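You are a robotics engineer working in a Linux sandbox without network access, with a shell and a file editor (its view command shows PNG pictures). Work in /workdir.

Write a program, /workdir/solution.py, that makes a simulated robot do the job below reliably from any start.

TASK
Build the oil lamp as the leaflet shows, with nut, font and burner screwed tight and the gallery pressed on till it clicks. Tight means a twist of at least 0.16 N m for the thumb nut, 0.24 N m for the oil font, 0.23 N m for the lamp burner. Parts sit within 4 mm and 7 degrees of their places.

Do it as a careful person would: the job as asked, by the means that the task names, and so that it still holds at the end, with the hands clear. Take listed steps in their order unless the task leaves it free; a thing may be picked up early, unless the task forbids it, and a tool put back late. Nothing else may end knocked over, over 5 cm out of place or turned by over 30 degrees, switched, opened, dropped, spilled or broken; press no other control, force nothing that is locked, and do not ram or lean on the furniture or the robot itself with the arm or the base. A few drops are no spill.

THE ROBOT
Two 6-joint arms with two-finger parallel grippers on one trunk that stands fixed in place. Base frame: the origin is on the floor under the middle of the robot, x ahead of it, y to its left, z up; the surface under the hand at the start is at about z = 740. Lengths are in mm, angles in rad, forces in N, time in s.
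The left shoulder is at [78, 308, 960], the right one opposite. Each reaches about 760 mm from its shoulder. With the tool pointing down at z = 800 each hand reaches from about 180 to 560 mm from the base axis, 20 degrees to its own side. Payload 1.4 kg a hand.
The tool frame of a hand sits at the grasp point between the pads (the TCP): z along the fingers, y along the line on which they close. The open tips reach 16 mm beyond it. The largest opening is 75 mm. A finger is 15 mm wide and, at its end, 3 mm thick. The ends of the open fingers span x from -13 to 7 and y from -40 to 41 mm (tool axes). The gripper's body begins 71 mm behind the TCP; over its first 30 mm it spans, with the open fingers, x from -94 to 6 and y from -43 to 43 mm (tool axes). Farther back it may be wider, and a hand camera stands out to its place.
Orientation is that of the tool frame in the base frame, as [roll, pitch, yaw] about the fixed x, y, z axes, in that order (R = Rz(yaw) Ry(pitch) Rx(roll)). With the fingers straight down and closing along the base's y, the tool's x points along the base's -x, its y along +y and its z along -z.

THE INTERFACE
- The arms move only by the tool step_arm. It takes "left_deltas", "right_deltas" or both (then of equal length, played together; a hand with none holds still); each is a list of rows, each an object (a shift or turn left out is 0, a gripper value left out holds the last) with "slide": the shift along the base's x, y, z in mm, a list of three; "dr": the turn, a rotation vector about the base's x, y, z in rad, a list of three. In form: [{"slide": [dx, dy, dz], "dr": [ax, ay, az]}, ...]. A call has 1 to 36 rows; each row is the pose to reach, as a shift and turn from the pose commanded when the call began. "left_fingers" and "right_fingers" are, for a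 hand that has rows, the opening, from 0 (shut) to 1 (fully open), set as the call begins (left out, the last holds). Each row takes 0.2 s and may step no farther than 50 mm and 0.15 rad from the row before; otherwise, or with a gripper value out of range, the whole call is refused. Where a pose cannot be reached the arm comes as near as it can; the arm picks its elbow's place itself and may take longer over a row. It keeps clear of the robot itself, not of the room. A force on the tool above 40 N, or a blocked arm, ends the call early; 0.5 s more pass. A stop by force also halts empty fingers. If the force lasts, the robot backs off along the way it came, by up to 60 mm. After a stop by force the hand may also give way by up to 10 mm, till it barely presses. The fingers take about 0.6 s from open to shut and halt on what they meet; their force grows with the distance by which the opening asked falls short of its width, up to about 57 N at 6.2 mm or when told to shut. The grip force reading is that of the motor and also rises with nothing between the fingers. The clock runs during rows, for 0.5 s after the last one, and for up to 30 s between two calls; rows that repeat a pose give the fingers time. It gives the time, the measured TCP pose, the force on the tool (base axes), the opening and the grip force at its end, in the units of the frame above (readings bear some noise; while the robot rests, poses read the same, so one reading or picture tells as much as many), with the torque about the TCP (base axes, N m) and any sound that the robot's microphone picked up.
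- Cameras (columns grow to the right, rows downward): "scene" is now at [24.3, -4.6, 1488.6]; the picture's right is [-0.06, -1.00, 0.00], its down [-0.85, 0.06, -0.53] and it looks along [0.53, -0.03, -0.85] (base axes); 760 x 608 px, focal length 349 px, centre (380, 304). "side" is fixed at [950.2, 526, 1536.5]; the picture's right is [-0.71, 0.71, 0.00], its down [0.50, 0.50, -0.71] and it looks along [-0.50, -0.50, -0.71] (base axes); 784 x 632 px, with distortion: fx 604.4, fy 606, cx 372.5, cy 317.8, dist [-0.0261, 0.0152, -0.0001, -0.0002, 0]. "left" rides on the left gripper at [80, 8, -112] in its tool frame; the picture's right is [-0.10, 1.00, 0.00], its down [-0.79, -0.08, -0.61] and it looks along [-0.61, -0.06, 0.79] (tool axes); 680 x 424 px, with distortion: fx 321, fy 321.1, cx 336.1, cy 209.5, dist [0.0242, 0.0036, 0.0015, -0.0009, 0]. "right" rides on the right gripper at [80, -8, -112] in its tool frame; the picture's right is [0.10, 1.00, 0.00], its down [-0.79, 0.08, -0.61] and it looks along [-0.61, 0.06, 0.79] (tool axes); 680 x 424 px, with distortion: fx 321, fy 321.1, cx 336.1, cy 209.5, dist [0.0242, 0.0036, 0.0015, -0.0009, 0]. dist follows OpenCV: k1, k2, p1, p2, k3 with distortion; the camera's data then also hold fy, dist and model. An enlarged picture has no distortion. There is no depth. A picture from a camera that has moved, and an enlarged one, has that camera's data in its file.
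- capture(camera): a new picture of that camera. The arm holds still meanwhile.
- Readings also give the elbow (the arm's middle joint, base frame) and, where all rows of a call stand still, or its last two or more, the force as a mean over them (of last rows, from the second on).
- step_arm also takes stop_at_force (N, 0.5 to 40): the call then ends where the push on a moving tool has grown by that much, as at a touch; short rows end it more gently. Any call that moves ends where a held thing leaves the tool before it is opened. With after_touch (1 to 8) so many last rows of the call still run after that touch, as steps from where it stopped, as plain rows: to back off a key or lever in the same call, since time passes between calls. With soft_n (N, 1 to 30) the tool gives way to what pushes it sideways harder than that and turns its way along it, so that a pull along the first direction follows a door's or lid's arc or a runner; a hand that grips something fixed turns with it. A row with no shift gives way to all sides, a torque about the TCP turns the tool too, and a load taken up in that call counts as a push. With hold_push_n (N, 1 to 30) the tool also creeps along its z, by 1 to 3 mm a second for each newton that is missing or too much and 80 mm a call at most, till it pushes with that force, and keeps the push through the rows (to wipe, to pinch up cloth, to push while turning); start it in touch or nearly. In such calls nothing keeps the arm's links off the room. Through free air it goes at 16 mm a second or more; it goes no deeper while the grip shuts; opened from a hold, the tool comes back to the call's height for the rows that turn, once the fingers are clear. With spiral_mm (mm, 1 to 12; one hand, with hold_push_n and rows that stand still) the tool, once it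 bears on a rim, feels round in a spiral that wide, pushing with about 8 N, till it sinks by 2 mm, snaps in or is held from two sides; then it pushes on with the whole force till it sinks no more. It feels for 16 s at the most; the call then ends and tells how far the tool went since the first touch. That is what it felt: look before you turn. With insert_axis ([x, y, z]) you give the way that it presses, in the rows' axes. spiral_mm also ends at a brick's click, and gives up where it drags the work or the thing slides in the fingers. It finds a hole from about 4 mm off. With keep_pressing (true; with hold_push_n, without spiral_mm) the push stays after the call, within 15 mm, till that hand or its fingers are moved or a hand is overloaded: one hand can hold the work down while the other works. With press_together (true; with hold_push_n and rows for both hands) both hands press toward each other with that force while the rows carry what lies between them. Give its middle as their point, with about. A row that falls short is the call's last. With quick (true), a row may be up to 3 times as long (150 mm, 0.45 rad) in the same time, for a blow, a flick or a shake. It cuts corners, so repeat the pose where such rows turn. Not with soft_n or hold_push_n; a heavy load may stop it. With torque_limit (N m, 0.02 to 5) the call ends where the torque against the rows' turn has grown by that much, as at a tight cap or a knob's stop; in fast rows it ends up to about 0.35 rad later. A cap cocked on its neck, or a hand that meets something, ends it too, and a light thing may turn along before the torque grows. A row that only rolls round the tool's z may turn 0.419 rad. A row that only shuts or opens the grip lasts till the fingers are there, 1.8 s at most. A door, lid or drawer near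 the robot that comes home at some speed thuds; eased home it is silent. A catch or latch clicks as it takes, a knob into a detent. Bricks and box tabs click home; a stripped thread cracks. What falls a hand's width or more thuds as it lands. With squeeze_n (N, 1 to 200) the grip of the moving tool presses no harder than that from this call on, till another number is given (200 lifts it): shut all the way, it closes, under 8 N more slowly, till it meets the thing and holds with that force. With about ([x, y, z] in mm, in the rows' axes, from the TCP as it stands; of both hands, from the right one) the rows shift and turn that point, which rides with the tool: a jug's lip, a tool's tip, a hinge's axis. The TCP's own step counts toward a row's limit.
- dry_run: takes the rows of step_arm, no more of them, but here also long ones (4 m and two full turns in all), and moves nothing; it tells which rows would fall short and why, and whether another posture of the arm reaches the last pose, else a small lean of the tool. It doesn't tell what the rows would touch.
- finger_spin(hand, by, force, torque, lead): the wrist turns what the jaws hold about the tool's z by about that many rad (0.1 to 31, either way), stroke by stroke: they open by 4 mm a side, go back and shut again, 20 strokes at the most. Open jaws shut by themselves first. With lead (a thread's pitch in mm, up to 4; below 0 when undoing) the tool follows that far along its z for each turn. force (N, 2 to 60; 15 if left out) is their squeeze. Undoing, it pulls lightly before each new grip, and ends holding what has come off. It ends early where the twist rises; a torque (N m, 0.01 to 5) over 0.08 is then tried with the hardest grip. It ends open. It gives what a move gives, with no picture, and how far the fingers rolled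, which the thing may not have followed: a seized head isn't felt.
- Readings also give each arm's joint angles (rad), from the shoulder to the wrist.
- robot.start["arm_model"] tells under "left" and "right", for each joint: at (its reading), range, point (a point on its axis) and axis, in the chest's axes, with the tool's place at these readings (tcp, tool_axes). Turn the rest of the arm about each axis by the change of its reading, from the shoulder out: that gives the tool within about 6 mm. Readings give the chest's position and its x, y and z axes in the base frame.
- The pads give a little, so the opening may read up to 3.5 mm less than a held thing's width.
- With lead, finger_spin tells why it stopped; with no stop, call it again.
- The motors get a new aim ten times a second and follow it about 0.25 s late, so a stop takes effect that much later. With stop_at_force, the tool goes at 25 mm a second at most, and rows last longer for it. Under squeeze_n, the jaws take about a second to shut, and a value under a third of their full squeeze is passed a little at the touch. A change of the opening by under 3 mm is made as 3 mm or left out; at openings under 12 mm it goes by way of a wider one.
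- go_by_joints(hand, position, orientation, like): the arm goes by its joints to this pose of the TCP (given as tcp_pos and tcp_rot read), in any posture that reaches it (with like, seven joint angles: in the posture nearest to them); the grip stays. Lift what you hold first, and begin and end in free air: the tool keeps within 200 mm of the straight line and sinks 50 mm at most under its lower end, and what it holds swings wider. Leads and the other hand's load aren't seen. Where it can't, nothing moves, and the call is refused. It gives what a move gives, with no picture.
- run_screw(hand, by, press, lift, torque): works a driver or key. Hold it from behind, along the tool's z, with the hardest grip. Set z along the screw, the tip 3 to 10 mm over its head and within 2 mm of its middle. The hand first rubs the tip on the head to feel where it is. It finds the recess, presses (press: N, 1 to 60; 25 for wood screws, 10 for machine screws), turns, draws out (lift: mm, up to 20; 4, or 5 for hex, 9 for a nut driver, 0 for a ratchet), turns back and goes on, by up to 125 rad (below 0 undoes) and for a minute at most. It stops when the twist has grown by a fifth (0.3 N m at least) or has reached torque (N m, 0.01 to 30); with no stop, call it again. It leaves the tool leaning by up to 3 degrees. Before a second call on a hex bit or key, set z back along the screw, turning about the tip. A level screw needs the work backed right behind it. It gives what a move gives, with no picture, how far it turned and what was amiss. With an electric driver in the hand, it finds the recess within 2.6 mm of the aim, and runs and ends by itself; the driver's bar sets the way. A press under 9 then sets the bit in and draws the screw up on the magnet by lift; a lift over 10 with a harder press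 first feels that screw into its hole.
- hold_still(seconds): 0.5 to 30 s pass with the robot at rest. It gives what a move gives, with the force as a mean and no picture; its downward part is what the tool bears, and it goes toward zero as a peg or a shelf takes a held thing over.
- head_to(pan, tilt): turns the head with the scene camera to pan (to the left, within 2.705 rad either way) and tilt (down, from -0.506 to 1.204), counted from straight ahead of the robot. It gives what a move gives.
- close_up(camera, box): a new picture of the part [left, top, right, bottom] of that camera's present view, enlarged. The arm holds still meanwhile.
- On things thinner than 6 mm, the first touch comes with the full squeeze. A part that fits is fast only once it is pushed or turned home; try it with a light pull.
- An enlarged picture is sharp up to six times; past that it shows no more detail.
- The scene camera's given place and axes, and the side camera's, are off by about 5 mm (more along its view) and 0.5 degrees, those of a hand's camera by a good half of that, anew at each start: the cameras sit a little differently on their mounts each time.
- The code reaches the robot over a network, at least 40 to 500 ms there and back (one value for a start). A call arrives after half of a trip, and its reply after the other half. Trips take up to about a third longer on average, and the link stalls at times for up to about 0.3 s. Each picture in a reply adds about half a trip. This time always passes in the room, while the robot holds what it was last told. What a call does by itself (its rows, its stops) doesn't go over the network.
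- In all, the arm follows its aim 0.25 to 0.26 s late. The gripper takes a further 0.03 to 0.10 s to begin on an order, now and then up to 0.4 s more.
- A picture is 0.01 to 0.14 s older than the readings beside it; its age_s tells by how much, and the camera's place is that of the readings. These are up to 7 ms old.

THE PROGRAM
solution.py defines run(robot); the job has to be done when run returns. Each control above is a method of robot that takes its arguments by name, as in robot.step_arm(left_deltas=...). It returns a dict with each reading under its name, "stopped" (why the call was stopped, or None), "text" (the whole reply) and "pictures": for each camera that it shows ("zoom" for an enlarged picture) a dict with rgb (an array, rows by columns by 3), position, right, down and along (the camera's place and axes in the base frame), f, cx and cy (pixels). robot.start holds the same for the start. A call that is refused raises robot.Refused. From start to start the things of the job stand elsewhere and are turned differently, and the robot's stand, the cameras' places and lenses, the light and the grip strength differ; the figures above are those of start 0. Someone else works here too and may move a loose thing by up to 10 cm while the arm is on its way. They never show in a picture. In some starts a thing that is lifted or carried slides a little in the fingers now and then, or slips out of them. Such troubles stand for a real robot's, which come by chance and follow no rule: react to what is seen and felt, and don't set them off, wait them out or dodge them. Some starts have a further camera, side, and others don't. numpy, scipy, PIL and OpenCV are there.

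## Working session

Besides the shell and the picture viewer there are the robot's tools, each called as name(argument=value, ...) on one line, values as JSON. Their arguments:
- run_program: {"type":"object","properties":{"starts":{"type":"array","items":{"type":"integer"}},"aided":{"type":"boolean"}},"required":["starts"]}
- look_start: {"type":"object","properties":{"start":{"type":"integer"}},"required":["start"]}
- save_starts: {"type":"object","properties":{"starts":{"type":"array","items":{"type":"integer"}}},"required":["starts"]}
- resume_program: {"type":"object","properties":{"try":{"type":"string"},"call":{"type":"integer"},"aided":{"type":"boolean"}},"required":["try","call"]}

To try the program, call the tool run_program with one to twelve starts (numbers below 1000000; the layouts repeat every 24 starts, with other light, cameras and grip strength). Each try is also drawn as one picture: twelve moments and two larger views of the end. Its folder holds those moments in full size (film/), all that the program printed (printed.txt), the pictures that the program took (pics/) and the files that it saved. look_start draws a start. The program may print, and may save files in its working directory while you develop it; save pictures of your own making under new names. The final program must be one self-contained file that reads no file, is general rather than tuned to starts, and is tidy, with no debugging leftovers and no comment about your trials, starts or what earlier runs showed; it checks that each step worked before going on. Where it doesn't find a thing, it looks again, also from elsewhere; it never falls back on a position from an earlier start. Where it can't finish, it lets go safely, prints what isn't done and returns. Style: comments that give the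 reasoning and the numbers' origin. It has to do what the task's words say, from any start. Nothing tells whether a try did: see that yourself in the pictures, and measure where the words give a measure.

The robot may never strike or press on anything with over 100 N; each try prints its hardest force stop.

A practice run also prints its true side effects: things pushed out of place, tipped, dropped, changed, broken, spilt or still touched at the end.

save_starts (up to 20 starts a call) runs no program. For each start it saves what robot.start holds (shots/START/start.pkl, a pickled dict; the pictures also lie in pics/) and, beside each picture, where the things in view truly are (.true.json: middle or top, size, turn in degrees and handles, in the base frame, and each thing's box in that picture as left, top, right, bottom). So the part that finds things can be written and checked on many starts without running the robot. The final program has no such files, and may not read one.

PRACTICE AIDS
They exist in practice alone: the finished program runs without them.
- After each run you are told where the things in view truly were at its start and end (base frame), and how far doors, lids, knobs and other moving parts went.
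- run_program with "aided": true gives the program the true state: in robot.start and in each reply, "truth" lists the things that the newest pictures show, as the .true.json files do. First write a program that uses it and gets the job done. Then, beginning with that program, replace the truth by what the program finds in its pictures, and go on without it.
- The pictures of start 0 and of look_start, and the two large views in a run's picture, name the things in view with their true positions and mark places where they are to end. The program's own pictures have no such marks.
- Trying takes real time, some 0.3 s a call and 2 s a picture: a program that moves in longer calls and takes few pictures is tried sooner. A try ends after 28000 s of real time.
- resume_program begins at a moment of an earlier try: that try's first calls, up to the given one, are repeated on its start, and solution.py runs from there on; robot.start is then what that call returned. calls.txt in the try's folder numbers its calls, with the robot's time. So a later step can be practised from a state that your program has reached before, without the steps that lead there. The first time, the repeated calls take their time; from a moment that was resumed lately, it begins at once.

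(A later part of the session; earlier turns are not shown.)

```bash
cd /workdir/dev; wc -l *.py; cat kin.py parts.py world.py
```

```text
  117 act.py
   27 e0.py
   12 e1.py
   13 e10.py
   20 e11.py
    8 e12.py
   21 e13.py
    5 e14.py
   10 e15.py
   15 e16.py
   17 e2.py
    9 e3.py
   20 e4.py
   27 e5.py
   16 e6.py
   27 e7.py
   14 e8.py
   11 e9.py
   55 fit.py
   69 job.py
   54 kin.py
   81 parts.py
   96 plan.py
   15 plot.py
   79 rig.py
    8 sv.py
  141 vis.py
  148 world.py
 1135 total
import numpy as np
from scipy.spatial.transform import Rotation
np.set_printoptions(precision=2,suppress=True,linewidth=170)
SIDE={'left':1,'right':-1}
def rot(v): return Rotation.from_rotvec(v).as_matrix()
def logr(R): return Rotation.from_matrix(R).as_rotvec()
def rx(a): c,s=np.cos(a),np.sin(a); return np.array([[1,0,0],[0,c,-s],[0,s,c]])
def ry(a): c,s=np.cos(a),np.sin(a); return np.array([[c,0,s],[0,1,0],[-s,0,c]])
def rz(a): c,s=np.cos(a),np.sin(a); return np.array([[c,-s,0],[s,c,0],[0,0,1]])
def pose(R,p):
    T=np.eye(4); T[:3,:3]=R; T[:3,3]=p; return T
def inv(T): return pose(T[:3,:3].T,-T[:3,:3].T@T[:3,3])
WRIST=np.array([-44.,0,-166.3]); FORE=np.hypot(245,60); BEND=np.arctan2(60,245)
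LO=np.array([-2.58,-1.536,0.035,-1.536,-1.536,-2.059]); HI=np.array([2.58,2.059,3.054,1.536,1.536,2.059])
def fk(h,q,full=False):
    Z=rz(q[0]); p0=np.array([60,300*SIDE[h],960.]); p1=p0+Z@[20,0,0]
    p2=p1+Z@ry(q[1])@[0,0,264]; p3=p2+Z@ry(q[1]+q[2])@[-60,0,245]
    R3=Z@ry(q[1]+q[2]+q[3]); p4=p3+R3@[0,0,74]; R=R3@rx(q[4])@rz(q[5])
    T=pose(R,p4-R@WRIST)
    if full: return T,np.array([p0,p1,p2,p3,p4,p4]),np.array([[0,0,1],Z[:,1],Z[:,1],Z[:,1],R3[:,0],R[:,2]])
    return T
def ik(h,T):
    R=T[:3,:3]; W=T[:3,3]+R@WRIST-[60,300*SIDE[h],960.]
    q0=np.arctan2(W[1],W[0]); M=rz(-q0)@R
    q4=np.arcsin(np.clip(-M[1,2],-1,1)); ph=np.arctan2(M[0,2],M[2,2])%(2*np.pi); q5=np.arctan2(M[1,0],M[1,1])
    a=np.hypot(W[0],W[1])-20-74*np.sin(ph); b=W[2]-74*np.cos(ph)
    c=(a*a+b*b-264**2-FORE**2)/(2*264*FORE)
    if abs(c)>1: return None
    e=np.arccos(c); q1=np.arctan2(a,b)-np.arctan2(FORE*np.sin(e),264+FORE*c)
    return np.array([q0,q1,e+BEND,ph-q1-e-BEND,q4,q5])
def ok(q,m=0.04): return q is not None and (q>LO+m).all() and (q<HI-m).all() and q[2]>BEND+0.15
def read(r,h): return pose(Rotation.from_euler('xyz',r[h+'_tcp_rot']).as_matrix(),r[h+'_tcp_pos'])
def readq(r,h):
    j=np.array(r[h+'_joint angles']); s=-SIDE[h]
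    return np.array([s*j[0],j[1],j[3],j[4],s*(j[5]-np.pi/2),s*j[6]])
def strip(r): return {k:v for k,v in r.items() if k!='text'}
class Arm:
    def __init__(s,robot,h): s.robot=robot; s.h=h; s.cmd=read(robot.start,h); s.r=robot.start
    def rows(s,Ts): return [{'slide':(T[:3,3]-s.cmd[:3,3]).tolist(),'dr':logr(T[:3,:3]@s.cmd[:3,:3].T).tolist()} for T in Ts]
    def send(s,Ts,**kw):
        for i in range(0,len(Ts),36):
            c=Ts[i:i+36]; s.r=s.robot.step_arm(**{s.h+'_deltas':s.rows(c)},**kw); s.cmd=c[-1]
            if s.r['stopped']: print('STOP',s.r['stopped'])
        return s.r
    def line(s,T,v=35,w=0.12,**kw):
        d=T[:3,3]-s.cmd[:3,3]; a=logr(T[:3,:3]@s.cmd[:3,:3].T); n=max(1,int(np.ceil(max(np.linalg.norm(d)/v,np.linalg.norm(a)/w))))
        return s.send([pose(rot(a*t)@s.cmd[:3,:3],s.cmd[:3,3]+d*t) for t in np.arange(1,n+1)/n],**kw)
    def joints(s,q,v=35,w=0.12,**kw):
        q0=ik(s.h,s.cmd); n=1
        while True:
            Ts=[fk(s.h,q0+(q-q0)*t) for t in np.arange(n+1)/n]
            if all(np.linalg.norm(a[:3,3]-b[:3,3])<v and np.linalg.norm(logr(a[:3,:3]@b[:3,:3].T))<w for a,b in zip(Ts,Ts[1:])): break
            n+=1
        return s.send(Ts[1:],**kw)
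from vis import *
I=np.eye(4)
O={
'dome':[[(4.5,0),(28,0),(28,8.8),(20.2,16),(11,19.5,0),(4.5,20)]],
'black':[[(4.5,0),(10,0,0),(17,2),(17,12),(10,14,0),(4.5,14)]],
'stem':[[(4.5,0),(13.4,0),(19.9,7.1,0),(19.9,17.8,0),(11.5,32.2,0),(13.1,38),(4.5,38)]],
'ring':[[(4.5,0),(8,0,0),(14,2),(14,10),(8,12,0),(4.5,12)]],
'bead':[[(4.5,0),(12.1,0),(18.7,6.2),(18.7,17.8),(12.1,24),(4.5,24)]],
'cup':[[(4.5,0),(13,0),(25,6.7),(25,14.1),(4.5,14.1)]],
'nut':[[(4.4,0),(14,0),(14,12),(4.4,12)]],
'font':[[(0,0),(17.3,0),(17.3,5),(30.8,13.2,0),(33.2,17.4,0),(36,27.4),(33.2,36.8,0),(30.6,42.8,0),(21.4,50,0),(13.5,50),(13.5,71),(12.6,72),(9.4,72),(9.4,60),(0,60)]],
'holder':[[(14.2,0),(21.2,0),(21.2,11.8),(14.2,11.8)],[(52.2,15.2),(62.8,15.2),(62.8,25.7),(61.1,25.7),(58.8,17.7),(52.2,17.7)]],
'burner':[[(0,0),(19.7,0),(19.7,16.2),(6,16.2),(6,39),(5.3,41.5),(4.1,41.5),(4.1,20),(0,20)]],
'wick':[[(6.5,0),(9.1,0),(9.1,24),(6.5,24)]],
'gallery':[[(10,0),(24.2,0),(24.2,22),(22.6,22),(22.6,8),(10,8)]],
'spreader':[[(0,0),(2.7,0),(2.7,13.3),(7,13.3),(7,25.5),(9.1,25.5),(9.1,27.5),(0,27.5)]],
'chimney':[[(17.7,0),(19.7,0),(19.7,14,0),(22.5,26,0),(22.5,34.5,0),(15.9,57,0),(15.9,112.2),(13.8,112.2),(13.8,57,0),(17.7,14,0)]],
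'shade':[[(54,0),(57.2,0),(57.2,11.3),(52.4,32.1,0),(41.2,51.3,0),(29.1,61),(29.1,76),(25.9,76),(25.9,58),(54,11.3,0)]],
'crown':[[(22.1,0),(24.5,0),(24.5,7),(29.8,7),(29.8,19),(27.3,19)]],
}
PARTS={k:[(Turned(o),I) for o in v] for k,v in O.items()}
PARTS['base']=[(box(130,130,0,20),I),(Turned([(0,20),(4,20),(4,165),(2,168),(0,168)]),I)]
NAME={'lamp base':'base','foot dome':'dome','black ring':'black','lamp stem':'stem','brass ring':'ring','glass bead':'bead','brass cup':'cup','shade holder':'holder','round wick':'wick','flame spreader':'spreader','glass chimney':'chimney','lamp shade':'shade','shade crown':'crown','thumb nut':'nut','oil font':'font','lamp burner':'burner'}
def truth(r):
    return {NAME[t['name']]:pose(rz(np.radians(t['yaw'])),[t['centre'][0],t['centre'][1],t['foot_top_z'][0]]) for t in r['truth'] if t['name'] in NAME}
def loadpic(f):
    import json; from PIL import Image
    p=json.load(open(f[:-4]+'.json')); p['rgb']=np.array(Image.open(f).convert('RGB')); return p
def save(name,ims,cols,w=None,h=None):
    from PIL import Image
    w=w or max(i.shape[1] for i in ims); h=h or max(i.shape[0] for i in ims)
    o=Image.new('RGB',(w*cols,h*((len(ims)+cols-1)//cols)))
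    for k,i in enumerate(ims):
        s=min(w/i.shape[1],h/i.shape[0]); o.paste(Image.fromarray(i).resize((int(i.shape[1]*s),int(i.shape[0]*s)),Image.LANCZOS),((k%cols)*w,(k//cols)*h))
    o.save('/workdir/pics/'+name+'.png')
def cropdraw(v,uv,size=300,pad=8,col=(255,0,0)):
    c=(uv.min(0)+uv.max(0))/2; r=(uv.max(0)-uv.min(0)).max()/2+pad; s=size/(2*r)
    M=np.array([[s,0,size/2-s*c[0]],[0,s,size/2-s*c[1]]]); im=cv2.warpAffine(v.rgb,M,(size,size),flags=cv2.INTER_CUBIC)
    for u in uv@M[:,:2].T+M[:,2]: cv2.circle(im,tuple(np.round(u*16).astype(int).tolist()),11,col,-1,cv2.LINE_AA,4)
    return im

def finger_mask(v):
    return None
def locate_camera(v,things,T0,srot=0.05,spos=8.,rng=np.random.default_rng(0),mask=None):
    """offline: camera pose from known things"""
    items=[]
    for n,P in things.items():
        if n in('chimney','spreader'): continue
        Tc=inv(T0)@P
        if Tc[2,3]<60: continue
        c=v.project(apply(Tc,np.array([0,0,10.])))
        if (c<0).any() or (c>v.size).any(): continue
        X,uv,nr,tag=outline(v,PARTS[n],Tc,most=60)
        if len(uv)<15: continue
        R=int(v.f*(3*srot+3*spos/Tc[2,3])*0.7)+5
        S=shift_search(v,uv,nr,R,1.5); S=np.maximum(S-np.median(S)-0.08,0)**2
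        items.append((X.mean(0),P,S,R,v.project(apply(Tc,X.mean(0)))))
    if len(items)<3: return None
    sig=np.r_[[srot]*3,[spos]*3]; H=rng.normal(size=(20000,6))*sig
    for it,(k,sc) in enumerate(((17,.25),(9,.12),(5,.06),(3,.03),(1,.01))):
        Rs=Rotation.from_rotvec(H[:,:3]).as_matrix()@T0[:3,:3]; ps=T0[:3,3]+H[:,3:]; tot=-0.002*((H/sig)**2).sum(1)
        for x,P,S,R,u0 in items:
            Sd=cv2.dilate(S,np.ones((k,k),np.uint8)); u=v.project(np.einsum('nij,ni->nj',Rs,apply(P,x)-ps))-u0+R
            u=np.round(u).astype(int); g=((u>=0)&(u<=2*R)).all(1); tot[g]+=Sd[u[g,1],u[g,0]]
        top=H[np.argsort(-tot)[:100]]; H=np.r_[top,np.repeat(top,80,0)+rng.normal(size=(8000,6))*sig*sc]
    T=nudge(T0,top[0])
    for reach in (4,3,2,1.5,1.2,1,1):
        A=[];b=[];N=0;cnt=0
        for n,P in things.items():
            if n in('chimney',): continue
            Tc=inv(T)@P
            if Tc[2,3]<60: continue
            X,uv,nr,tag=outline(v,PARTS[n],Tc,most=100,spacing=3)
            if mask is not None and len(uv): g=~mask[np.round(uv[:,1]).astype(int),np.round(uv[:,0]).astype(int)]; X,uv,nr=X[g],uv[g],nr[g]
            if len(uv)<10: continue
            at,w=find_edges(v,uv,nr,2*reach); w=w*np.exp(-0.5*(at/reach)**2); k=w.argmax(1); i=np.arange(len(k)); at,w=at[i,k],w[i,k]
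            Xc=apply(Tc,X); g=jac(v,Tc,X,nr)[:,3:]; gw=g@T[:3,:3].T; Xw=apply(P,X)-T[:3,3]
            J=-np.c_[np.cross(Xw,gw),gw]; ww=np.sqrt(w/max(1,len(w)/40))
            A.append(J*ww[:,None]); b.append(at*ww); cnt+=(w>0.3).mean()>0.5
        A=np.vstack(A); b=np.concatenate(b); Hs=A.T@A+np.diag(1/sig**2); T=nudge(T,np.linalg.solve(Hs,A.T@b))
    return T,Hs,cnt
from parts import *
TABLE=740.
DEG=np.pi/180
MOUNT={'left':pose(rot([-0.4965,-0.5475,1.602]),[80.05,7.7,-111.1]),'right':pose(rot([-0.5338,-0.4842,1.4154]),[80.1,-7.7,-111.0])}
def move_by(x): return pose(rot(x[:3]),x[3:])
def shift(x,y=0,z=0): return pose(np.eye(3),[x,y,z] if np.isscalar(x) else x)
def about(p,R=np.eye(3)):
    """spatial twist per [turn about p, shift], both in axes R"""
    B=np.zeros((6,6)); B[:3,:3]=R; B[3:,3:]=R; B[3:,:3]=np.cross(p,R.T).T; return B
def weight_torque(P,A,T):
    coms=np.array([P[0],(P[1]+P[2])/2,(P[2]+P[3])/2,(P[3]+P[4])/2,P[4],apply(T,np.array([-30,0,-110.]))]); m=np.array([0,1.2,.9,.45,.4,.8])
    return np.array([np.cross(m[j:]@(coms[j:]-P[j]),[0,0,-9.81e-3])@A[j] for j in range(6)])
# arm state: offsets 0:6, sag 6:12, play 12:18, drift 18:24, base 24:30, mount 30:36
ARM0=np.r_[np.zeros(6),np.array([0,.05,.05,.3,.9,0])*DEG,np.array([.11,0,0,0,.05,.04])*DEG,np.zeros(6),0,-0.8*DEG,0,0,0,0,np.zeros(6)]
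DRIFT=np.array([.05,.03,.04,.06,.07,.06])*DEG
ARMS=np.r_[np.array([1.5,1,1,2.5,2.5,2.5])*DEG,np.array([0,.03,.06,.2,.5,0])*DEG,np.array([.04,.02,.02,.02,.04,.03])*DEG,DRIFT,.5*DEG,.6*DEG,0,10,10,4,[.3*DEG]*3,[3]*3]
class Thing:
    def __init__(s,name,pieces,T,parent): s.name,s.pieces,s.T,s.parent=name,pieces,T,parent; s.support=0
class World:
    def __init__(s):
        s.P=np.zeros((0,0)); s.at={}; s.things={}; s.arm={h:ARM0.copy() for h in SIDE}; s.head=np.zeros(6); s.head_at=np.array([24,0,1488.])
        s.q={h:None for h in SIDE}; s.lag={h:np.zeros(6) for h in SIDE}; s.width={h:75. for h in SIDE}
        for h in SIDE: s.reset(h,ARMS)
        s.reset('scene',[.6*DEG]*3+[7]*3)
    def reset(s,key,sigma):
        if key not in s.at:
            n=len(s.P); s.at[key]=slice(n,n+len(sigma)); s.P=np.pad(s.P,(0,len(sigma)))
        k=s.at[key]; s.P[k,:]=0; s.P[:,k]=0; s.P[k,k]=np.diag(np.square(sigma))
    def loosen(s,key,sigma): k=s.at[key]; s.P[k,k]+=np.diag(np.square(sigma))
    def put(s,name,T,sigma,parent=None):
        """T in the world; sigma in the thing's own axes"""
        s.things[name]=Thing(name,PARTS[name],T if parent is None else inv(s.frame(parent)[0])@T,parent); s.reset(name,sigma)
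    def moved(s,h,q):
        if s.q[h] is not None:
            d=q-s.q[h]; s.lag[h]=np.clip(s.lag[h]-d/0.002,-1,1)
            keep=np.exp(-np.abs(d)/0.05-np.linalg.norm(d)/0.5); k=np.arange(18,24); s.arm[h][k]*=keep; k=k+s.at[h].start
            s.P[k,:]*=keep[:,None]; s.P[:,k]*=keep; s.P[k,k]+=(1-keep**2)*DRIFT**2
        s.q[h]=q
    def base(s,h):
        p=np.array([60,300*SIDE[h],920.]); return shift(p)@move_by(s.arm[h][24:30])@shift(-p)
    def joint_error(s,h,q,lag=0):
        a=s.arm[h]; T,P,A=fk(h,q+a[:6],True); g=weight_torque(P,A,T)
        return a[:6]+a[6:12]*g+a[12:18]*lag+a[18:24],g
    def tool(s,h):
        e,g=s.joint_error(h,s.q[h],s.lag[h]); T,P,A=fk(h,s.q[h]+e,True); B=s.base(h); P=apply(B,P); A=A@B[:3,:3].T
        S=np.c_[A,np.cross(P,A)].T; J=np.zeros((6,len(s.P))); J[:,s.at[h]][:,:30]=np.c_[S,S*g,S*s.lag[h],S,about(P[0]-[0,0,40])]
        return B@T,J
    def reading_for(s,h,T,lag=0):
        q=ik(h,inv(s.base(h))@T)
        return None if q is None else q-s.joint_error(h,q-s.arm[h][:6],lag)[0]
    def frame(s,key):
        if key is None: return np.eye(4),np.zeros((6,len(s.P)))
        if key in SIDE: return s.tool(key)
        t=s.things[key]; T,J=s.frame(t.parent); T=T@t.T; J[:,s.at[key]]=about(T[:3,3],T[:3,:3]); return T,J
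    def camera(s,view):
        if view.name=='scene':
            T=nudge(view.T,s.head); J=np.zeros((6,len(s.P))); J[:,s.at['scene']]=about(T[:3,3]); return T,J
        T,J=s.tool(view.name); T=T@MOUNT[view.name]@move_by(s.arm[view.name][30:]); J[:,s.at[view.name]][:,30:]=about(T[:3,3],T[:3,:3]); return T,J
    def values(s): return {h:a.copy() for h,a in s.arm.items()},s.head.copy(),{n:t.T for n,t in s.things.items()}
    def set(s,values,dx):
        arm,head,things=values; s.head=head+dx[s.at['scene']]
        for h in SIDE: s.arm[h]=arm[h]+dx[s.at[h]]
        for n,T in things.items(): s.things[n].T=T@move_by(dx[s.at[n]])
    def scene_of(s,view,names):
        """for each thing: pose in the camera, twist Jacobian (about the thing's origin, camera axes)"""
        C,Jc=s.camera(view); Ci=inv(C); out={}
        for n in names:
            T,J=s.frame(n); out[n]=Ci@T,np.linalg.solve(about(T[:3,3],C[:3,:3]),J-Jc)
        return out
    def blockers(s,view):
        Ci=inv(s.camera(view)[0]); out=[]
        for n,t in s.things.items():
            if n!='chimney': T=Ci@s.frame(n)[0]; out+=[(n,sh,T@P) for sh,P in t.pieces]
        for h in SIDE:
            if s.q[h] is not None: T=Ci@s.tool(h)[0]; out+=[(h,sh,T@P) for sh,P in hand_pieces(s.width[h])]
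        return out
    def outlines(s,view,names,most):
        B=s.blockers(view); ball=np.array([np.r_[apply(T,sh.centre),sh.reach] for n,sh,T in B]); dist=np.linalg.norm(ball[:,:3],axis=1); out={}
        for n,(T,J) in s.scene_of(view,names).items():
            cs=np.array([np.r_[apply(T@P,sh.centre),sh.reach] for sh,P in s.things[n].pieces]); c=cs[:,:3].mean(0); r=(np.linalg.norm(cs[:,:3]-c,axis=1)+cs[:,3]).max(); d=np.linalg.norm(c)
            if c[2]<20 or (np.abs(view.project(c)-view.size/2)>view.size/2+1.5*r*view.f/c[2]).any(): continue
            near=(np.arccos(np.clip(ball[:,:3]@c/dist/d,-1,1))<np.arcsin(np.minimum(1,ball[:,3]/dist))+np.arcsin(min(1,r/d)))|(ball[:,3]>dist)
            X,uv,nrm,tag=outline(view,s.things[n].pieces,T,[b[1:] for b,k in zip(B,near) if k and b[0]!=n],most=most)
            if len(X)>=14: out[n]=(T,J,X,uv,nrm,tag)
        return out
    def solve(s,rows,dx):
        """rows: (H,r) whitened, linearised at dx"""
        H=np.vstack([a for a,b in rows]); r=np.concatenate([b for a,b in rows])+H@dx
        PH=s.P@H.T; S=H@PH+np.eye(len(r)); K=np.linalg.solve(S,PH.T).T
        return K@r,K,H,r@np.linalg.solve(S,r)
    def coarse(s,view,names):
        O=s.outlines(view,names,60); names=list(O); Hs=[]; maps=[]; peaks=[]
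        if not names: return []
        for n in names:
            T,J,X,uv,nrm,tag=O[n]; c=X.mean(0); Hs.append(jac(view,T,np.array([c,c]),np.eye(2))@J)
            C=Hs[-1]@s.P@Hs[-1].T; R=int(min(3.2*np.sqrt(np.diag(C).max())+4,160))
            S=shift_search(view,uv,nrm,R,1.3); S=(S-np.median(S))*min(1,len(uv)/50)**.5
            y,x=np.nonzero((S==cv2.dilate(S,np.ones((7,7),np.uint8)))&(S>0.5*S.max())&(S>0.1)); k=np.argsort(-S[y,x])[:25]
            peaks.append((np.c_[x,y][k]-R,S[y,x][k]))
        H=np.vstack(Hs); C0=H@s.P@H.T+np.diag(np.repeat([1.5+0.02*np.ptp(O[n][3],axis=0).max() for n in names],2)**2); best=(-1,[])
        seeds=sorted([(-v[j],i,j) for i,(p,v) in enumerate(peaks) for j in range(min(3,len(v)))])[:20]; order=np.argsort([-v.max(initial=0) for p,v in peaks])
        for _,first,pick in seeds:
            m=np.zeros(len(H)); C=C0.copy(); total=0; got=[]
            for i in [first]+[i for i in order if i!=first]:
                p,v=peaks[i]; k=slice(2*i,2*i+2); Ci=np.linalg.inv(C[k,k]); d=p-m[k]; chi=np.einsum('ij,jk,ik->i',d,Ci,d); gain=np.where(chi<16,v-0.012*chi,-1)
                if not len(v): continue
                j=pick if i==first else gain.argmax()
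                if gain[j]<0.1: continue
                total+=gain[j]**2; got.append((i,p[j])); K=C[:,k]@Ci; m=m+K@d[j]; C=C-K@C[k,:]
            if total>best[0]: best=(total,got)
        return [(names[i],Hs[i]/1.5,p/1.5) for i,p in best[1]]
    def observe(s,view,names=None,need=()):
        names=list(s.things) if names is None else names; start=s.values(); dx=np.zeros(len(s.P))
        got=s.coarse(view,names)
        if not got: return {}
        rows=[g[1:] for g in got]; dx=s.solve(rows,dx)[0]; s.set(start,dx); names=[g[0] for g in got]
        for reach in (5,3.5,2.5,1.8,1.3,1.):
            rows={}; support={}
            for n,(T,J,X,uv,nrm,tag) in s.outlines(view,names,150).items():
                tol=max(reach,0.12*view.f/T[2,3])
                at,w=find_edges(view,uv,nrm,2.2*tol); w=w*np.exp(-0.5*(at/tol)**2); k=w.argmax(1); i=np.arange(len(k)); at,w=at[i,k],w[i,k]
                support[n]=(w>0.25).mean()
                if support[n]<0.3: continue
                A=jac(view,T,X,nrm); w=w/(max(0.6,0.5*tol)**2*max(1,len(w)/60)); info=(A.T*w)@A+np.diag([0.1]*3+[1e-5]*3)
                step=np.linalg.solve(info,(A.T*w)@at)
                depth=T[2,3]; floor=np.r_[[0.002]*3,0.08,0.08,0.1+0.002*depth]
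                W=np.linalg.inv(np.linalg.cholesky(np.linalg.inv(info)+np.diag(floor**2))); rows[n]=(W@J,W@step)
            if not rows: s.set(start,0*dx); return {}
            dx,K,H,chi=s.solve(list(rows.values()),dx); s.set(start,dx)
        if any(n not in rows for n in need): s.set(start,0*dx); return {}
        s.P=s.P-K@H@s.P; s.P=(s.P+s.P.T)/2; s.chi=chi/len(rows)
        return {n:support[n] for n in rows}
    def sigma(s,a,b,point=None):
        Ta,Ja=s.frame(a); J=np.linalg.solve(about(Ta[:3,3] if point is None else point),Ja-s.frame(b)[1]); return np.sqrt(np.diag(J@s.P@J.T).clip(0))
FINGER=Hull([[x,y,z] for z,t,xs in((16,3.5,(7,-5)),(-18,11,(7,-30)),(-62,25,(7,-62))) for x in xs for y in(0,t)])
BODY=Hull([[x,y,z] for x in(-94,6) for y in(-43,43) for z in(-62,-88)])
def hand_pieces(w):
    return [(FINGER,shift(0,w/2,0)),(FINGER,shift(0,-w/2,0)@np.diag([1,-1,1,1.])),(BODY,I)]
def view_of(W,pic,name):
    v=View(pic); v.name=name
    if name in SIDE:
        q=ik(name,v.T@inv(MOUNT[name])); W.moved(name,q)
    return v
def overlay(W,v,names=None):
    im=v.rgb.copy()
    for n,o in W.outlines(v,names or list(W.things),300).items():
        for u in o[3]: cv2.circle(im,tuple(np.round(u*16).astype(int).tolist()),9,(255,0,0),-1,cv2.LINE_AA,4)
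    return im
```

```bash
cd /workdir/dev; cat vis.py plan.py
```

```text
import numpy as np, cv2
from kin import *
cv2.setNumThreads(1)
def unit(v): return v/np.maximum(np.linalg.norm(v,axis=-1,keepdims=True),1e-9)
def apply(T,X): return X@T[:3,:3].T+T[:3,3]

class Turned:
    """outline: (r,z) counter-clockwise; a third entry 0 marks a smooth corner"""
    def __init__(s,outline):
        s.outline=outline
        s.p=np.array([v[:2] for v in outline],float); s.sharp=np.array([len(v)<3 or v[2]>0 for v in outline])&(s.p[:,0]>0.01)
        s.d=np.roll(s.p,-1,0)-s.p; s.n=unit(np.c_[s.d[:,1],-s.d[:,0]]); s.vn=unit(s.n+np.roll(s.n,1,0))
        s.real=s.p[:,0]+s.d[:,0]/2>0.01
        s.radius=s.p[:,0].max(); s.height=s.p[:,1].max(); s.centre=np.array([0,0,(s.height+s.p[:,1].min())/2]); s.reach=np.linalg.norm(s.p-s.centre[1:],axis=1).max()
    def edges(s,eye,step):
        X,Tn,Nn,tag=[],[],[],[]
        rho,az=np.hypot(eye[0],eye[1]),np.arctan2(eye[1],eye[0])
        for i,(r,z) in enumerate(s.p):
            if r>0.01:
                n=max(12,int(2*np.pi*r/step)); a=az+(np.arange(n)+0.5)*2*np.pi/n
                toward=np.c_[rho*np.cos(a-az)-r,np.full(n,eye[2]-z)]
                f0,f1=toward@s.n[i-1]>0,toward@s.n[i]>0
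                a=a[(f0|f1) if s.sharp[i] else (f0!=f1)]
                c,sn=np.cos(a),np.sin(a); o=np.ones(len(a))
                X.append(np.c_[r*c,r*sn,z*o]); Tn.append(np.c_[-sn,c,0*o]); Nn.append(np.c_[s.vn[i,0]*c,s.vn[i,0]*sn,s.vn[i,1]*o]); tag.append(i*o)
            nr,nz=s.n[i]
            if s.real[i] and abs(nr)*rho>1e-6:
                k=(nr*r-nz*(eye[2]-z))/(nr*rho)
                if abs(k)<1:
                    n=max(1,int(round(np.linalg.norm(s.d[i])/step))); t=(np.arange(n)+0.5)/n; q=s.p[i]+t[:,None]*s.d[i]; o=np.ones((n,1)); u=unit(s.d[i])
                    for a in (az+np.arccos(k),az-np.arccos(k)):
                        c,sn=np.cos(a),np.sin(a)
                        X.append(np.c_[q[:,0]*c,q[:,0]*sn,q[:,1]]); Tn.append(o*[u[0]*c,u[0]*sn,u[1]]); Nn.append(o*[nr*c,nr*sn,nz]); tag.append(i+t)
        return np.vstack(X),np.vstack(Tn),np.vstack(Nn),np.concatenate(tag)
    def hides(s,X,eye):
        D=eye-X; p,d,n=s.p[s.real],s.d[s.real],s.n[s.real]
        A=(D[:,0]**2+D[:,1]**2)[:,None]; B=(X[:,0]*D[:,0]+X[:,1]*D[:,1])[:,None]; C=(X[:,0]**2+X[:,1]**2)[:,None]
        e=(n*p).sum(1)-n[:,1]*X[:,2:]; g=-n[:,1]*D[:,2:]; m=n[:,0]**2
        a,b,c=m*A-g*g,m*B-e*g,m*C-e*e
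        disc=np.where(m<1e-9,0,b*b-a*c); root=np.sqrt(np.abs(disc)); a=np.where(np.abs(a)<1e-9,1e-9,a); hit=np.zeros(len(X),bool)
        for t in ((-b+root)/a,(-b-root)/a):
            r=np.sqrt(np.abs(A*t*t+2*B*t+C))-p[:,0]; z=X[:,2:]+t*D[:,2:]-p[:,1]
            along=(r*d[:,0]+z*d[:,1])/(d*d).sum(1)
            hit|=((disc>=0)&(t>0)&(t<1)&(along>=0)&(along<=1)&(np.abs(r*n[:,0]+z*n[:,1])<0.05)).any(1)
        return hit

class Hull:
    def __init__(s,points):
        from scipy.spatial import ConvexHull
        s.v=np.array(points,float); h=ConvexHull(s.v); s.eq=h.equations
        s.lines=[]
        for i,tri in enumerate(h.simplices):
            for k,j in enumerate(h.neighbors[i]):
                if j>i and s.eq[i,:3]@s.eq[j,:3]<0.95: s.lines.append((s.v[tri[k-1]],s.v[tri[k-2]],unit(s.eq[i,:3]+s.eq[j,:3])))
        s.radius=np.hypot(s.v[:,0],s.v[:,1]).max(); s.height=s.v[:,2].max(); s.centre=(s.v.min(0)+s.v.max(0))/2; s.reach=np.linalg.norm(s.v-s.centre,axis=1).max()
    def edges(s,eye,step):
        X,Tn,Nn,tag=[],[],[],[]
        for i,(a,b,nn) in enumerate(s.lines):
            n=max(1,int(np.linalg.norm(b-a)/step)); t=(np.arange(n)[:,None]+0.5)/n
            X.append(a+t*(b-a)); Tn.append(0*t+unit(b-a)); Nn.append(0*t+nn); tag.append(np.full(n,-1.))
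        return np.vstack(X),np.vstack(Tn),np.vstack(Nn),np.concatenate(tag)
    def hides(s,X,eye):
        out=X@s.eq[:,:3].T+s.eq[:,3]; rate=(eye-X)@s.eq[:,:3].T; rate=np.where(np.abs(rate)<1e-9,1e-9,rate); t=-out/rate
        return np.where(rate<0,t,0).max(1).clip(0)<np.where(rate>0,t,1).min(1).clip(None,1)
def box(sx,sy,z0,z1): return Hull([[x*sx/2,y*sy/2,z] for x in(-1,1) for y in(-1,1) for z in(z0,z1)])

class View:
    def __init__(s,pic):
        s.T=pose(Rotation.from_matrix(np.array([pic['right'],pic['down'],pic['along']]).T).as_matrix(),pic['position'])
        s.f=pic['f']; s.fy=pic.get('fy',s.f); s.c=np.array([pic['cx'],pic['cy']])-0.5; rgb=np.ascontiguousarray(pic['rgb'])
        if 'dist' in pic:
            K=np.array([[s.f,0,s.c[0]],[0,s.fy,s.c[1]],[0,0,1]]); rgb=cv2.undistort(rgb,K,np.array(pic['dist'],float))
        s.rgb=rgb; s.size=np.array(rgb.shape[1::-1]); s._g=None
    def project(s,Xc): return Xc[...,:2]/np.maximum(Xc[...,2:],1)*[s.f,s.fy]+s.c
    def ray(s,uv): 
        d=(np.asarray(uv,float)-s.c)/[s.f,s.fy]; return np.concatenate([d,np.ones(d.shape[:-1]+(1,))],-1)
    @property
    def grad(s):
        if s._g is None:
            im=cv2.GaussianBlur(np.log(s.rgb.astype(np.float32)+40),(0,0),0.9)
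            s._g=[cv2.Sobel(im,-1,1,0,scale=1/8),cv2.Sobel(im,-1,0,1,scale=1/8)]
            s.noise=max(float(np.median(np.linalg.norm(s._g[0][::3,::3],axis=2))),0.002)
        return s._g

def outline(view,pieces,T,others=(),spacing=4.0,most=400):
    """pieces: [(shape,pose in the thing's frame)], T: thing in camera frame; others: [(shape, pose in camera frame)]"""
    Xs,Ts,Ns,tags=[],[],[],[]
    step=spacing*max(np.linalg.norm(T[:3,3]),60)/view.f
    for k,(sh,P) in enumerate(pieces):
        X,t,n,tag=sh.edges(inv(T@P)[:3,3],step); Xs.append(apply(P,X)); Ts.append(t@P[:3,:3].T); Ns.append(n@P[:3,:3].T); tags.append(np.c_[np.full(len(X),k),tag])
    X,t,n,tag=map(np.vstack,(Xs,Ts,Ns,tags))
    Xc=apply(T,X); uv=view.project(Xc); keep=(Xc[:,2]>20)&(uv>4).all(1)&(uv<view.size-5).all(1)
    idx=np.flatnonzero(keep); idx=idx[::len(idx)//(2*most)+1]
    for sh,P in [(sh,T@P) for sh,P in pieces]+list(others):
        if len(idx):
            Q=inv(P); idx=idx[~sh.hides(apply(Q@T,X[idx]+0.15*n[idx]),Q[:3,3])]
    X,t,tag,uv=X[idx],t[idx],tag[idx],uv[idx]
    d=unit(view.project(apply(T,X+0.05*t))-uv)
    return X,uv,np.c_[d[:,1],-d[:,0]],tag

def strength(view,uv,nrm,offs):
    P=(uv[:,None]+offs[None,:,None]*nrm[:,None]).astype(np.float32)
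    gx,gy=[cv2.remap(g,P[...,0],P[...,1],cv2.INTER_LINEAR,borderMode=cv2.BORDER_CONSTANT) for g in view.grad]
    nx,ny=nrm[:,0,None,None],nrm[:,1,None,None]
    across=np.linalg.norm(gx*nx+gy*ny,axis=2); along=np.linalg.norm(gy*nx-gx*ny,axis=2)
    return across/view.noise,along/view.noise

def find_edges(view,uv,nrm,reach):
    offs=np.arange(-np.ceil(reach)-1,np.ceil(reach)+1.1); g,al=strength(view,uv,nrm,offs)
    l,m,r=g[:,:-2],g[:,1:-1],g[:,2:]
    peak=(m>l)&(m>=r)&(m>2.2)&(al[:,1:-1]<0.45*m+0.7)
    at=offs[1:-1]+0.5*(l-r)/np.minimum(l-2*m+r,-1e-6)
    w=np.where(peak,m/(m+4),0)
    return np.where(peak,at,0),w

def jac(view,T,X,nrm):
    """edge offset per twist (rotation about, shift of the thing's origin, camera axes)"""
    Xc=apply(T,X); iz=1/Xc[:,2:]; a=nrm*[view.f,view.fy]*iz; g=np.c_[a,-(a*Xc[:,:2]*iz).sum(1)]
    return np.c_[np.cross(Xc-T[:3,3],g),g]
def nudge(T,x): return pose(rot(x[:3])@T[:3,:3],T[:3,3]+x[3:])
def twist(T,T0): return np.r_[logr(T[:3,:3]@T0[:3,:3].T),T[:3,3]-T0[:3,3]]

def shift_search(view,uv,nrm,reach,blur=1.0):
    """score of the outline for every shift within reach px"""
    reach=int(reach); lo=np.floor(uv.min(0)).astype(int)-reach-1; hi=np.ceil(uv.max(0)).astype(int)+reach+2
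    def crop(g):
        o=np.zeros((hi[1]-lo[1],hi[0]-lo[0],3),np.float32); a=np.maximum(lo,0); b=np.minimum(hi,view.size)
        o[a[1]-lo[1]:b[1]-lo[1],a[0]-lo[0]:b[0]-lo[0]]=g[a[1]:b[1],a[0]:b[0]]; return o/view.noise
    gx,gy=map(crop,view.grad); xx,xy,yy=(gx*gx).sum(2),(gx*gy).sum(2),(gy*gy).sum(2); tot=xx+yy
    bins=np.round(np.arctan2(nrm[:,1],nrm[:,0])/np.pi*12).astype(int)%12; S=np.zeros((2*reach+1,)*2,np.float32); q=np.round(uv).astype(int)-lo-reach
    for b in np.unique(bins):
        c,s=np.cos(b*np.pi/12),np.sin(b*np.pi/12); m=((c*c*xx+2*c*s*xy+s*s*yy)/(tot+9))**4
        m=cv2.GaussianBlur(m.astype(np.float32),(0,0),blur)
        for x,y in q[bins==b]: S+=m[y:y+2*reach+1,x:x+2*reach+1]
    return S/len(uv)

def draw(view,items,scale=2,crop=None):
    im=cv2.resize(view.rgb,None,fx=scale,fy=scale,interpolation=cv2.INTER_CUBIC)
    for uv,col in items:
        for u in uv: cv2.circle(im,tuple(np.round(((u+0.5)*scale-0.5)*16).astype(int).tolist()),12,col,-1,cv2.LINE_AA,4)
    return im
from world import *
def between(A,B,t): return pose(rot(t*logr(B[:3,:3]@A[:3,:3].T))@A[:3,:3],A[:3,3]+t*(B[:3,3]-A[:3,3]))
def lean(az,tilt): return rz(az)@ry(np.pi-tilt)
def heading(h,p): return np.arctan2(p[1]-300*SIDE[h],p[0]-60)
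def up(dz): return shift(0,0,dz)
def finger_balls():
    out=[]
    for z in (14.2,9,4,-2,-9,-17,-26,-36,-47,-58):
        r=np.interp(z,[-62,-18,16],[25,11,3.5])/2; back=np.interp(z,[-50,-40,-30,-18,0,16],[-90,-60,-45,-30,-15,-5])
        out+=[(x,r,z,r) for x in np.linspace(back+r,7-r,int((7-back)/max(5,1.7*r))+1)]
    return np.array(out)
FINGER_BALLS=finger_balls()
BODY_BALLS=np.array([(x,y,-84,15) for x in np.linspace(-81,-7,6) for y in np.linspace(-30,30,5)]+[(-44,0,z,34) for z in(-115,-140,-166)]+[(x,0,-105-0.17*x,11) for x in range(0,80,15)])
def hand_balls(h,width):
    f=FINGER_BALLS+[0,width/2,0,0]
    return np.vstack([f,f*[1,-1,1,1],BODY_BALLS,np.r_[MOUNT[h][:3,3]+[7,0,-10],20]])
def arm_balls(h,q):
    P=fk(h,q,True)[1]
    return np.array([np.r_[P[i]+t*(P[i+1]-P[i]),40] for i,ts in((1,(0,.25,.5,.75)),(2,(0,.2,.4,.6,.8)),(3,(0,.5))) for t in ts])
def slices(outline):
    p=np.array([v[:2] for v in outline],float); p=(p+np.linspace(0,1,20)[:,None,None]*(np.roll(p,-1,0)-p)).reshape(-1,2)
    z=np.linspace(p[:,1].min(),p[:,1].max(),int(np.ptp(p[:,1])/7)+2)
    return [(0,0,(a+b)/2,p[(p[:,1]>a-1e-6)&(p[:,1]<b+1e-6),0].max(),(b-a)/2) for a,b in zip(z,z[1:])]
SOLID={n:np.array(slices(o[0])) for n,o in O.items()}
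SOLID['holder']=np.array(slices(O['holder'][0])+[(58*np.cos(a),58*np.sin(a),20.5,6,5.5) for a in np.arange(40)*np.pi/20])
SOLID['base']=np.array([(x,y,10,23,10) for x in(-49,-16,16,49) for y in(-49,-16,16,49)]+[(0,0,94,4,74)])
def drums(name,T):
    """upright cylinders (x,y,z,radius,half height) that enclose a thing at T"""
    d=SOLID[name]; c=abs(T[2,2]); s=np.sqrt(max(0,1-c*c))
    return np.c_[apply(T,d[:,:3]),d[:,3]+d[:,4]*s,d[:,4]*c+d[:,3]*s]
def load_balls(name,T):
    out=[]
    for x,y,z,r,hh in SOLID[name]:
        k=min(r,5); a=np.arange(n:=int(2*np.pi*(r-k)/14)+1)*2*np.pi/n
        out+=[np.c_[x+(r-k)*np.cos(a),y+(r-k)*np.sin(a),np.full(n,zz),np.full(n,k)] for zz in (np.linspace(z-hh+k,z+hh-k,int(hh/5)+1) if hh>k else [z])]
    b=np.vstack(out); return np.c_[apply(T,b[:,:3]),b[:,3]]
def moved_balls(T,b): return np.c_[apply(T,b[:,:3]),b[:,3]]
def gap(balls,D,table=True):
    lo,hi=(balls[:,:3]-balls[:,3:]).min(0)-30,(balls[:,:3]+balls[:,3:]).max(0)+30; best=lo[2]+30-TABLE if table else 30.
    e=D[:,[3,3,4]]; D=D[((D[:,:3]+e>lo)&(D[:,:3]-e<hi)).all(1)]
    if not len(D): return min(best,30.)
    dr=np.hypot(balls[:,:1]-D[:,0],balls[:,1:2]-D[:,1])-D[:,3]; dz=np.abs(balls[:,2:3]-D[:,2])-D[:,4]
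    d=np.hypot(np.maximum(dr,0),np.maximum(dz,0))+np.minimum(np.maximum(dr,dz),0)-balls[:,3:]
    return min(best,d.min(),30.)
# grip height on the part, half width there, place in the fingers (tool z), squeeze
GRIP={'dome':(7.5,28,10.5,20),'black':(7.5,17,10.5,15),'stem':(13,20,7,15),'ring':(7.5,14,10.5,15),'bead':(12,18.7,8,15),'cup':(10,25,10,15),'nut':(7.5,14,10.5,30),
 'font':(62,13.5,8,30),'holder':(8.5,21.2,10.5,25),'burner':(31,6,7,25),'wick':(16,9.1,9,8),'gallery':(14,24.2,8,15),'spreader':(25,9.1,9,10),'chimney':(96,15.9,3,12),'shade':(70,29.1,8,25),'crown':(13.5,29.8,9,12),'base':(135,4,0,200)}
SEAT={'dome':20,'black':40,'stem':54,'ring':92,'bead':104,'cup':128,'nut':142.1,'font':154.1,'holder':204.1,'burner':216,'wick':232,'gallery':232,'spreader':244,'chimney':240,'shade':221.8,'crown':290.8}
ORDER=list(SEAT)
def grasp(name,T,az,tilt):
    z,r,deep,_=GRIP[name]; R=lean(az,tilt); return pose(R,apply(T,np.array([0,0,z]))-R@[1,0,deep])
def meets_trunk(balls):
    x,y,z,r=balls.T; y=np.abs(y); r=r+29; r[-1]-=4
    shelf=np.linalg.norm(np.maximum([x-150,y-430,z-830],0),axis=0); pedestal=np.hypot(np.maximum(np.hypot(x-60,y-300)-55,0),np.maximum(z-1010,0))
    return (np.minimum(np.minimum(shelf,pedestal),np.hypot(x,y)-40)<r).any()
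class Space:
    """what one arm has to keep clear of"""
    def __init__(s,W,h,skip=(),extra=()):
        s.W,s.h=W,h; other=[o for o in SIDE if o!=h][0]; D=[drums(n,W.frame(n)[0]) for n in W.things if n not in skip and W.things[n].parent!=h]+list(extra)
        b=np.vstack([moved_balls(W.tool(other)[0],hand_balls(other,W.width[other])[::4]),moved_balls(W.tool(other)[0],BODY_BALLS[::2]),arm_balls(other,W.q[other])])
        s.D=np.vstack(D+[np.c_[b[:,:3],b[:,3]+15,b[:,3]+15]]); s.base=W.base(h); s.err=W.joint_error(h,W.q[h])[0]
    def room_q(s,q,balls,table=True):
        if meets_trunk(moved_balls(fk(s.h,q),balls)): return -99
        q=q+s.err; return min(gap(moved_balls(s.base@fk(s.h,q),balls),s.D,table),gap(moved_balls(s.base,arm_balls(s.h,q)),s.D))
    def joints(s,T):
        q=ik(s.h,inv(s.base)@T); return None if q is None else q-s.err
    def room(s,Ts,balls,margin=0.05):
        qs=[s.joints(T) for T in Ts]
        if not all(ok(q,margin) for q in qs): return -99
        low=np.inf
        for q in qs:
            low=min(low,s.room_q(q,balls,False),moved_balls(s.base@fk(s.h,q+s.err),balls[-1:])[0,2]-balls[-1,3]-TABLE+3)
            if low<0: break
        return low
    def free(s,a,b,balls,margin,ends):
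        n=int(np.abs((b-a)*[650,550,450,280,200,130]).sum()/16)+2
        for t in sorted(np.linspace(0,1,n),key=lambda t:(t*7.3)%1):
            q=a+t*(b-a); need=min([margin]+[g-1+0.1*np.abs((q-e)*[650,550,450,280,200,130]).sum() for e,g in ends])
            if s.room_q(q,balls)<need: return False
        return True
    def route(s,a,b,balls,margin=18):
        ends=[(q,s.room_q(q,balls)) for q in(a,b)]; seen={}
        def escapes(q):
            T=fk(s.h,q); out=[q]; back=np.array([-np.cos(q[0]),-np.sin(q[0]),0])
            for dz,dr in((40,0),(90,0),(150,0),(60,60),(130,70),(200,90),(0,90),(40,150),(140,170),(260,160),(200,260)):
                for t in(0,.3,.6):
                    v=ik(s.h,pose(rot(np.cross(back,[0,0,-1])*t)@T[:3,:3],T[:3,3]+[0,0,dz]+dr*back))
                    if ok(v): out.append(v); break
            return out
        A,B=escapes(a),escapes(b); length=lambda p,q:np.linalg.norm((p-q)*[500,400,300,200,150,80])+30*(p is not q)
        def edge(p,q):
            k=(id(p),id(q))
            if k not in seen: seen[k]=p is q or s.free(p,q,balls,margin,ends)
            return seen[k]
        for p,q in sorted([(p,q) for p in A for q in B],key=lambda x:length(a,x[0])+length(*x)+length(x[1],b)):
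            if edge(a,p) and edge(q,b) and edge(p,q): return [v for v,w in zip((p,q,b),(a,p,q)) if v is not w]
```

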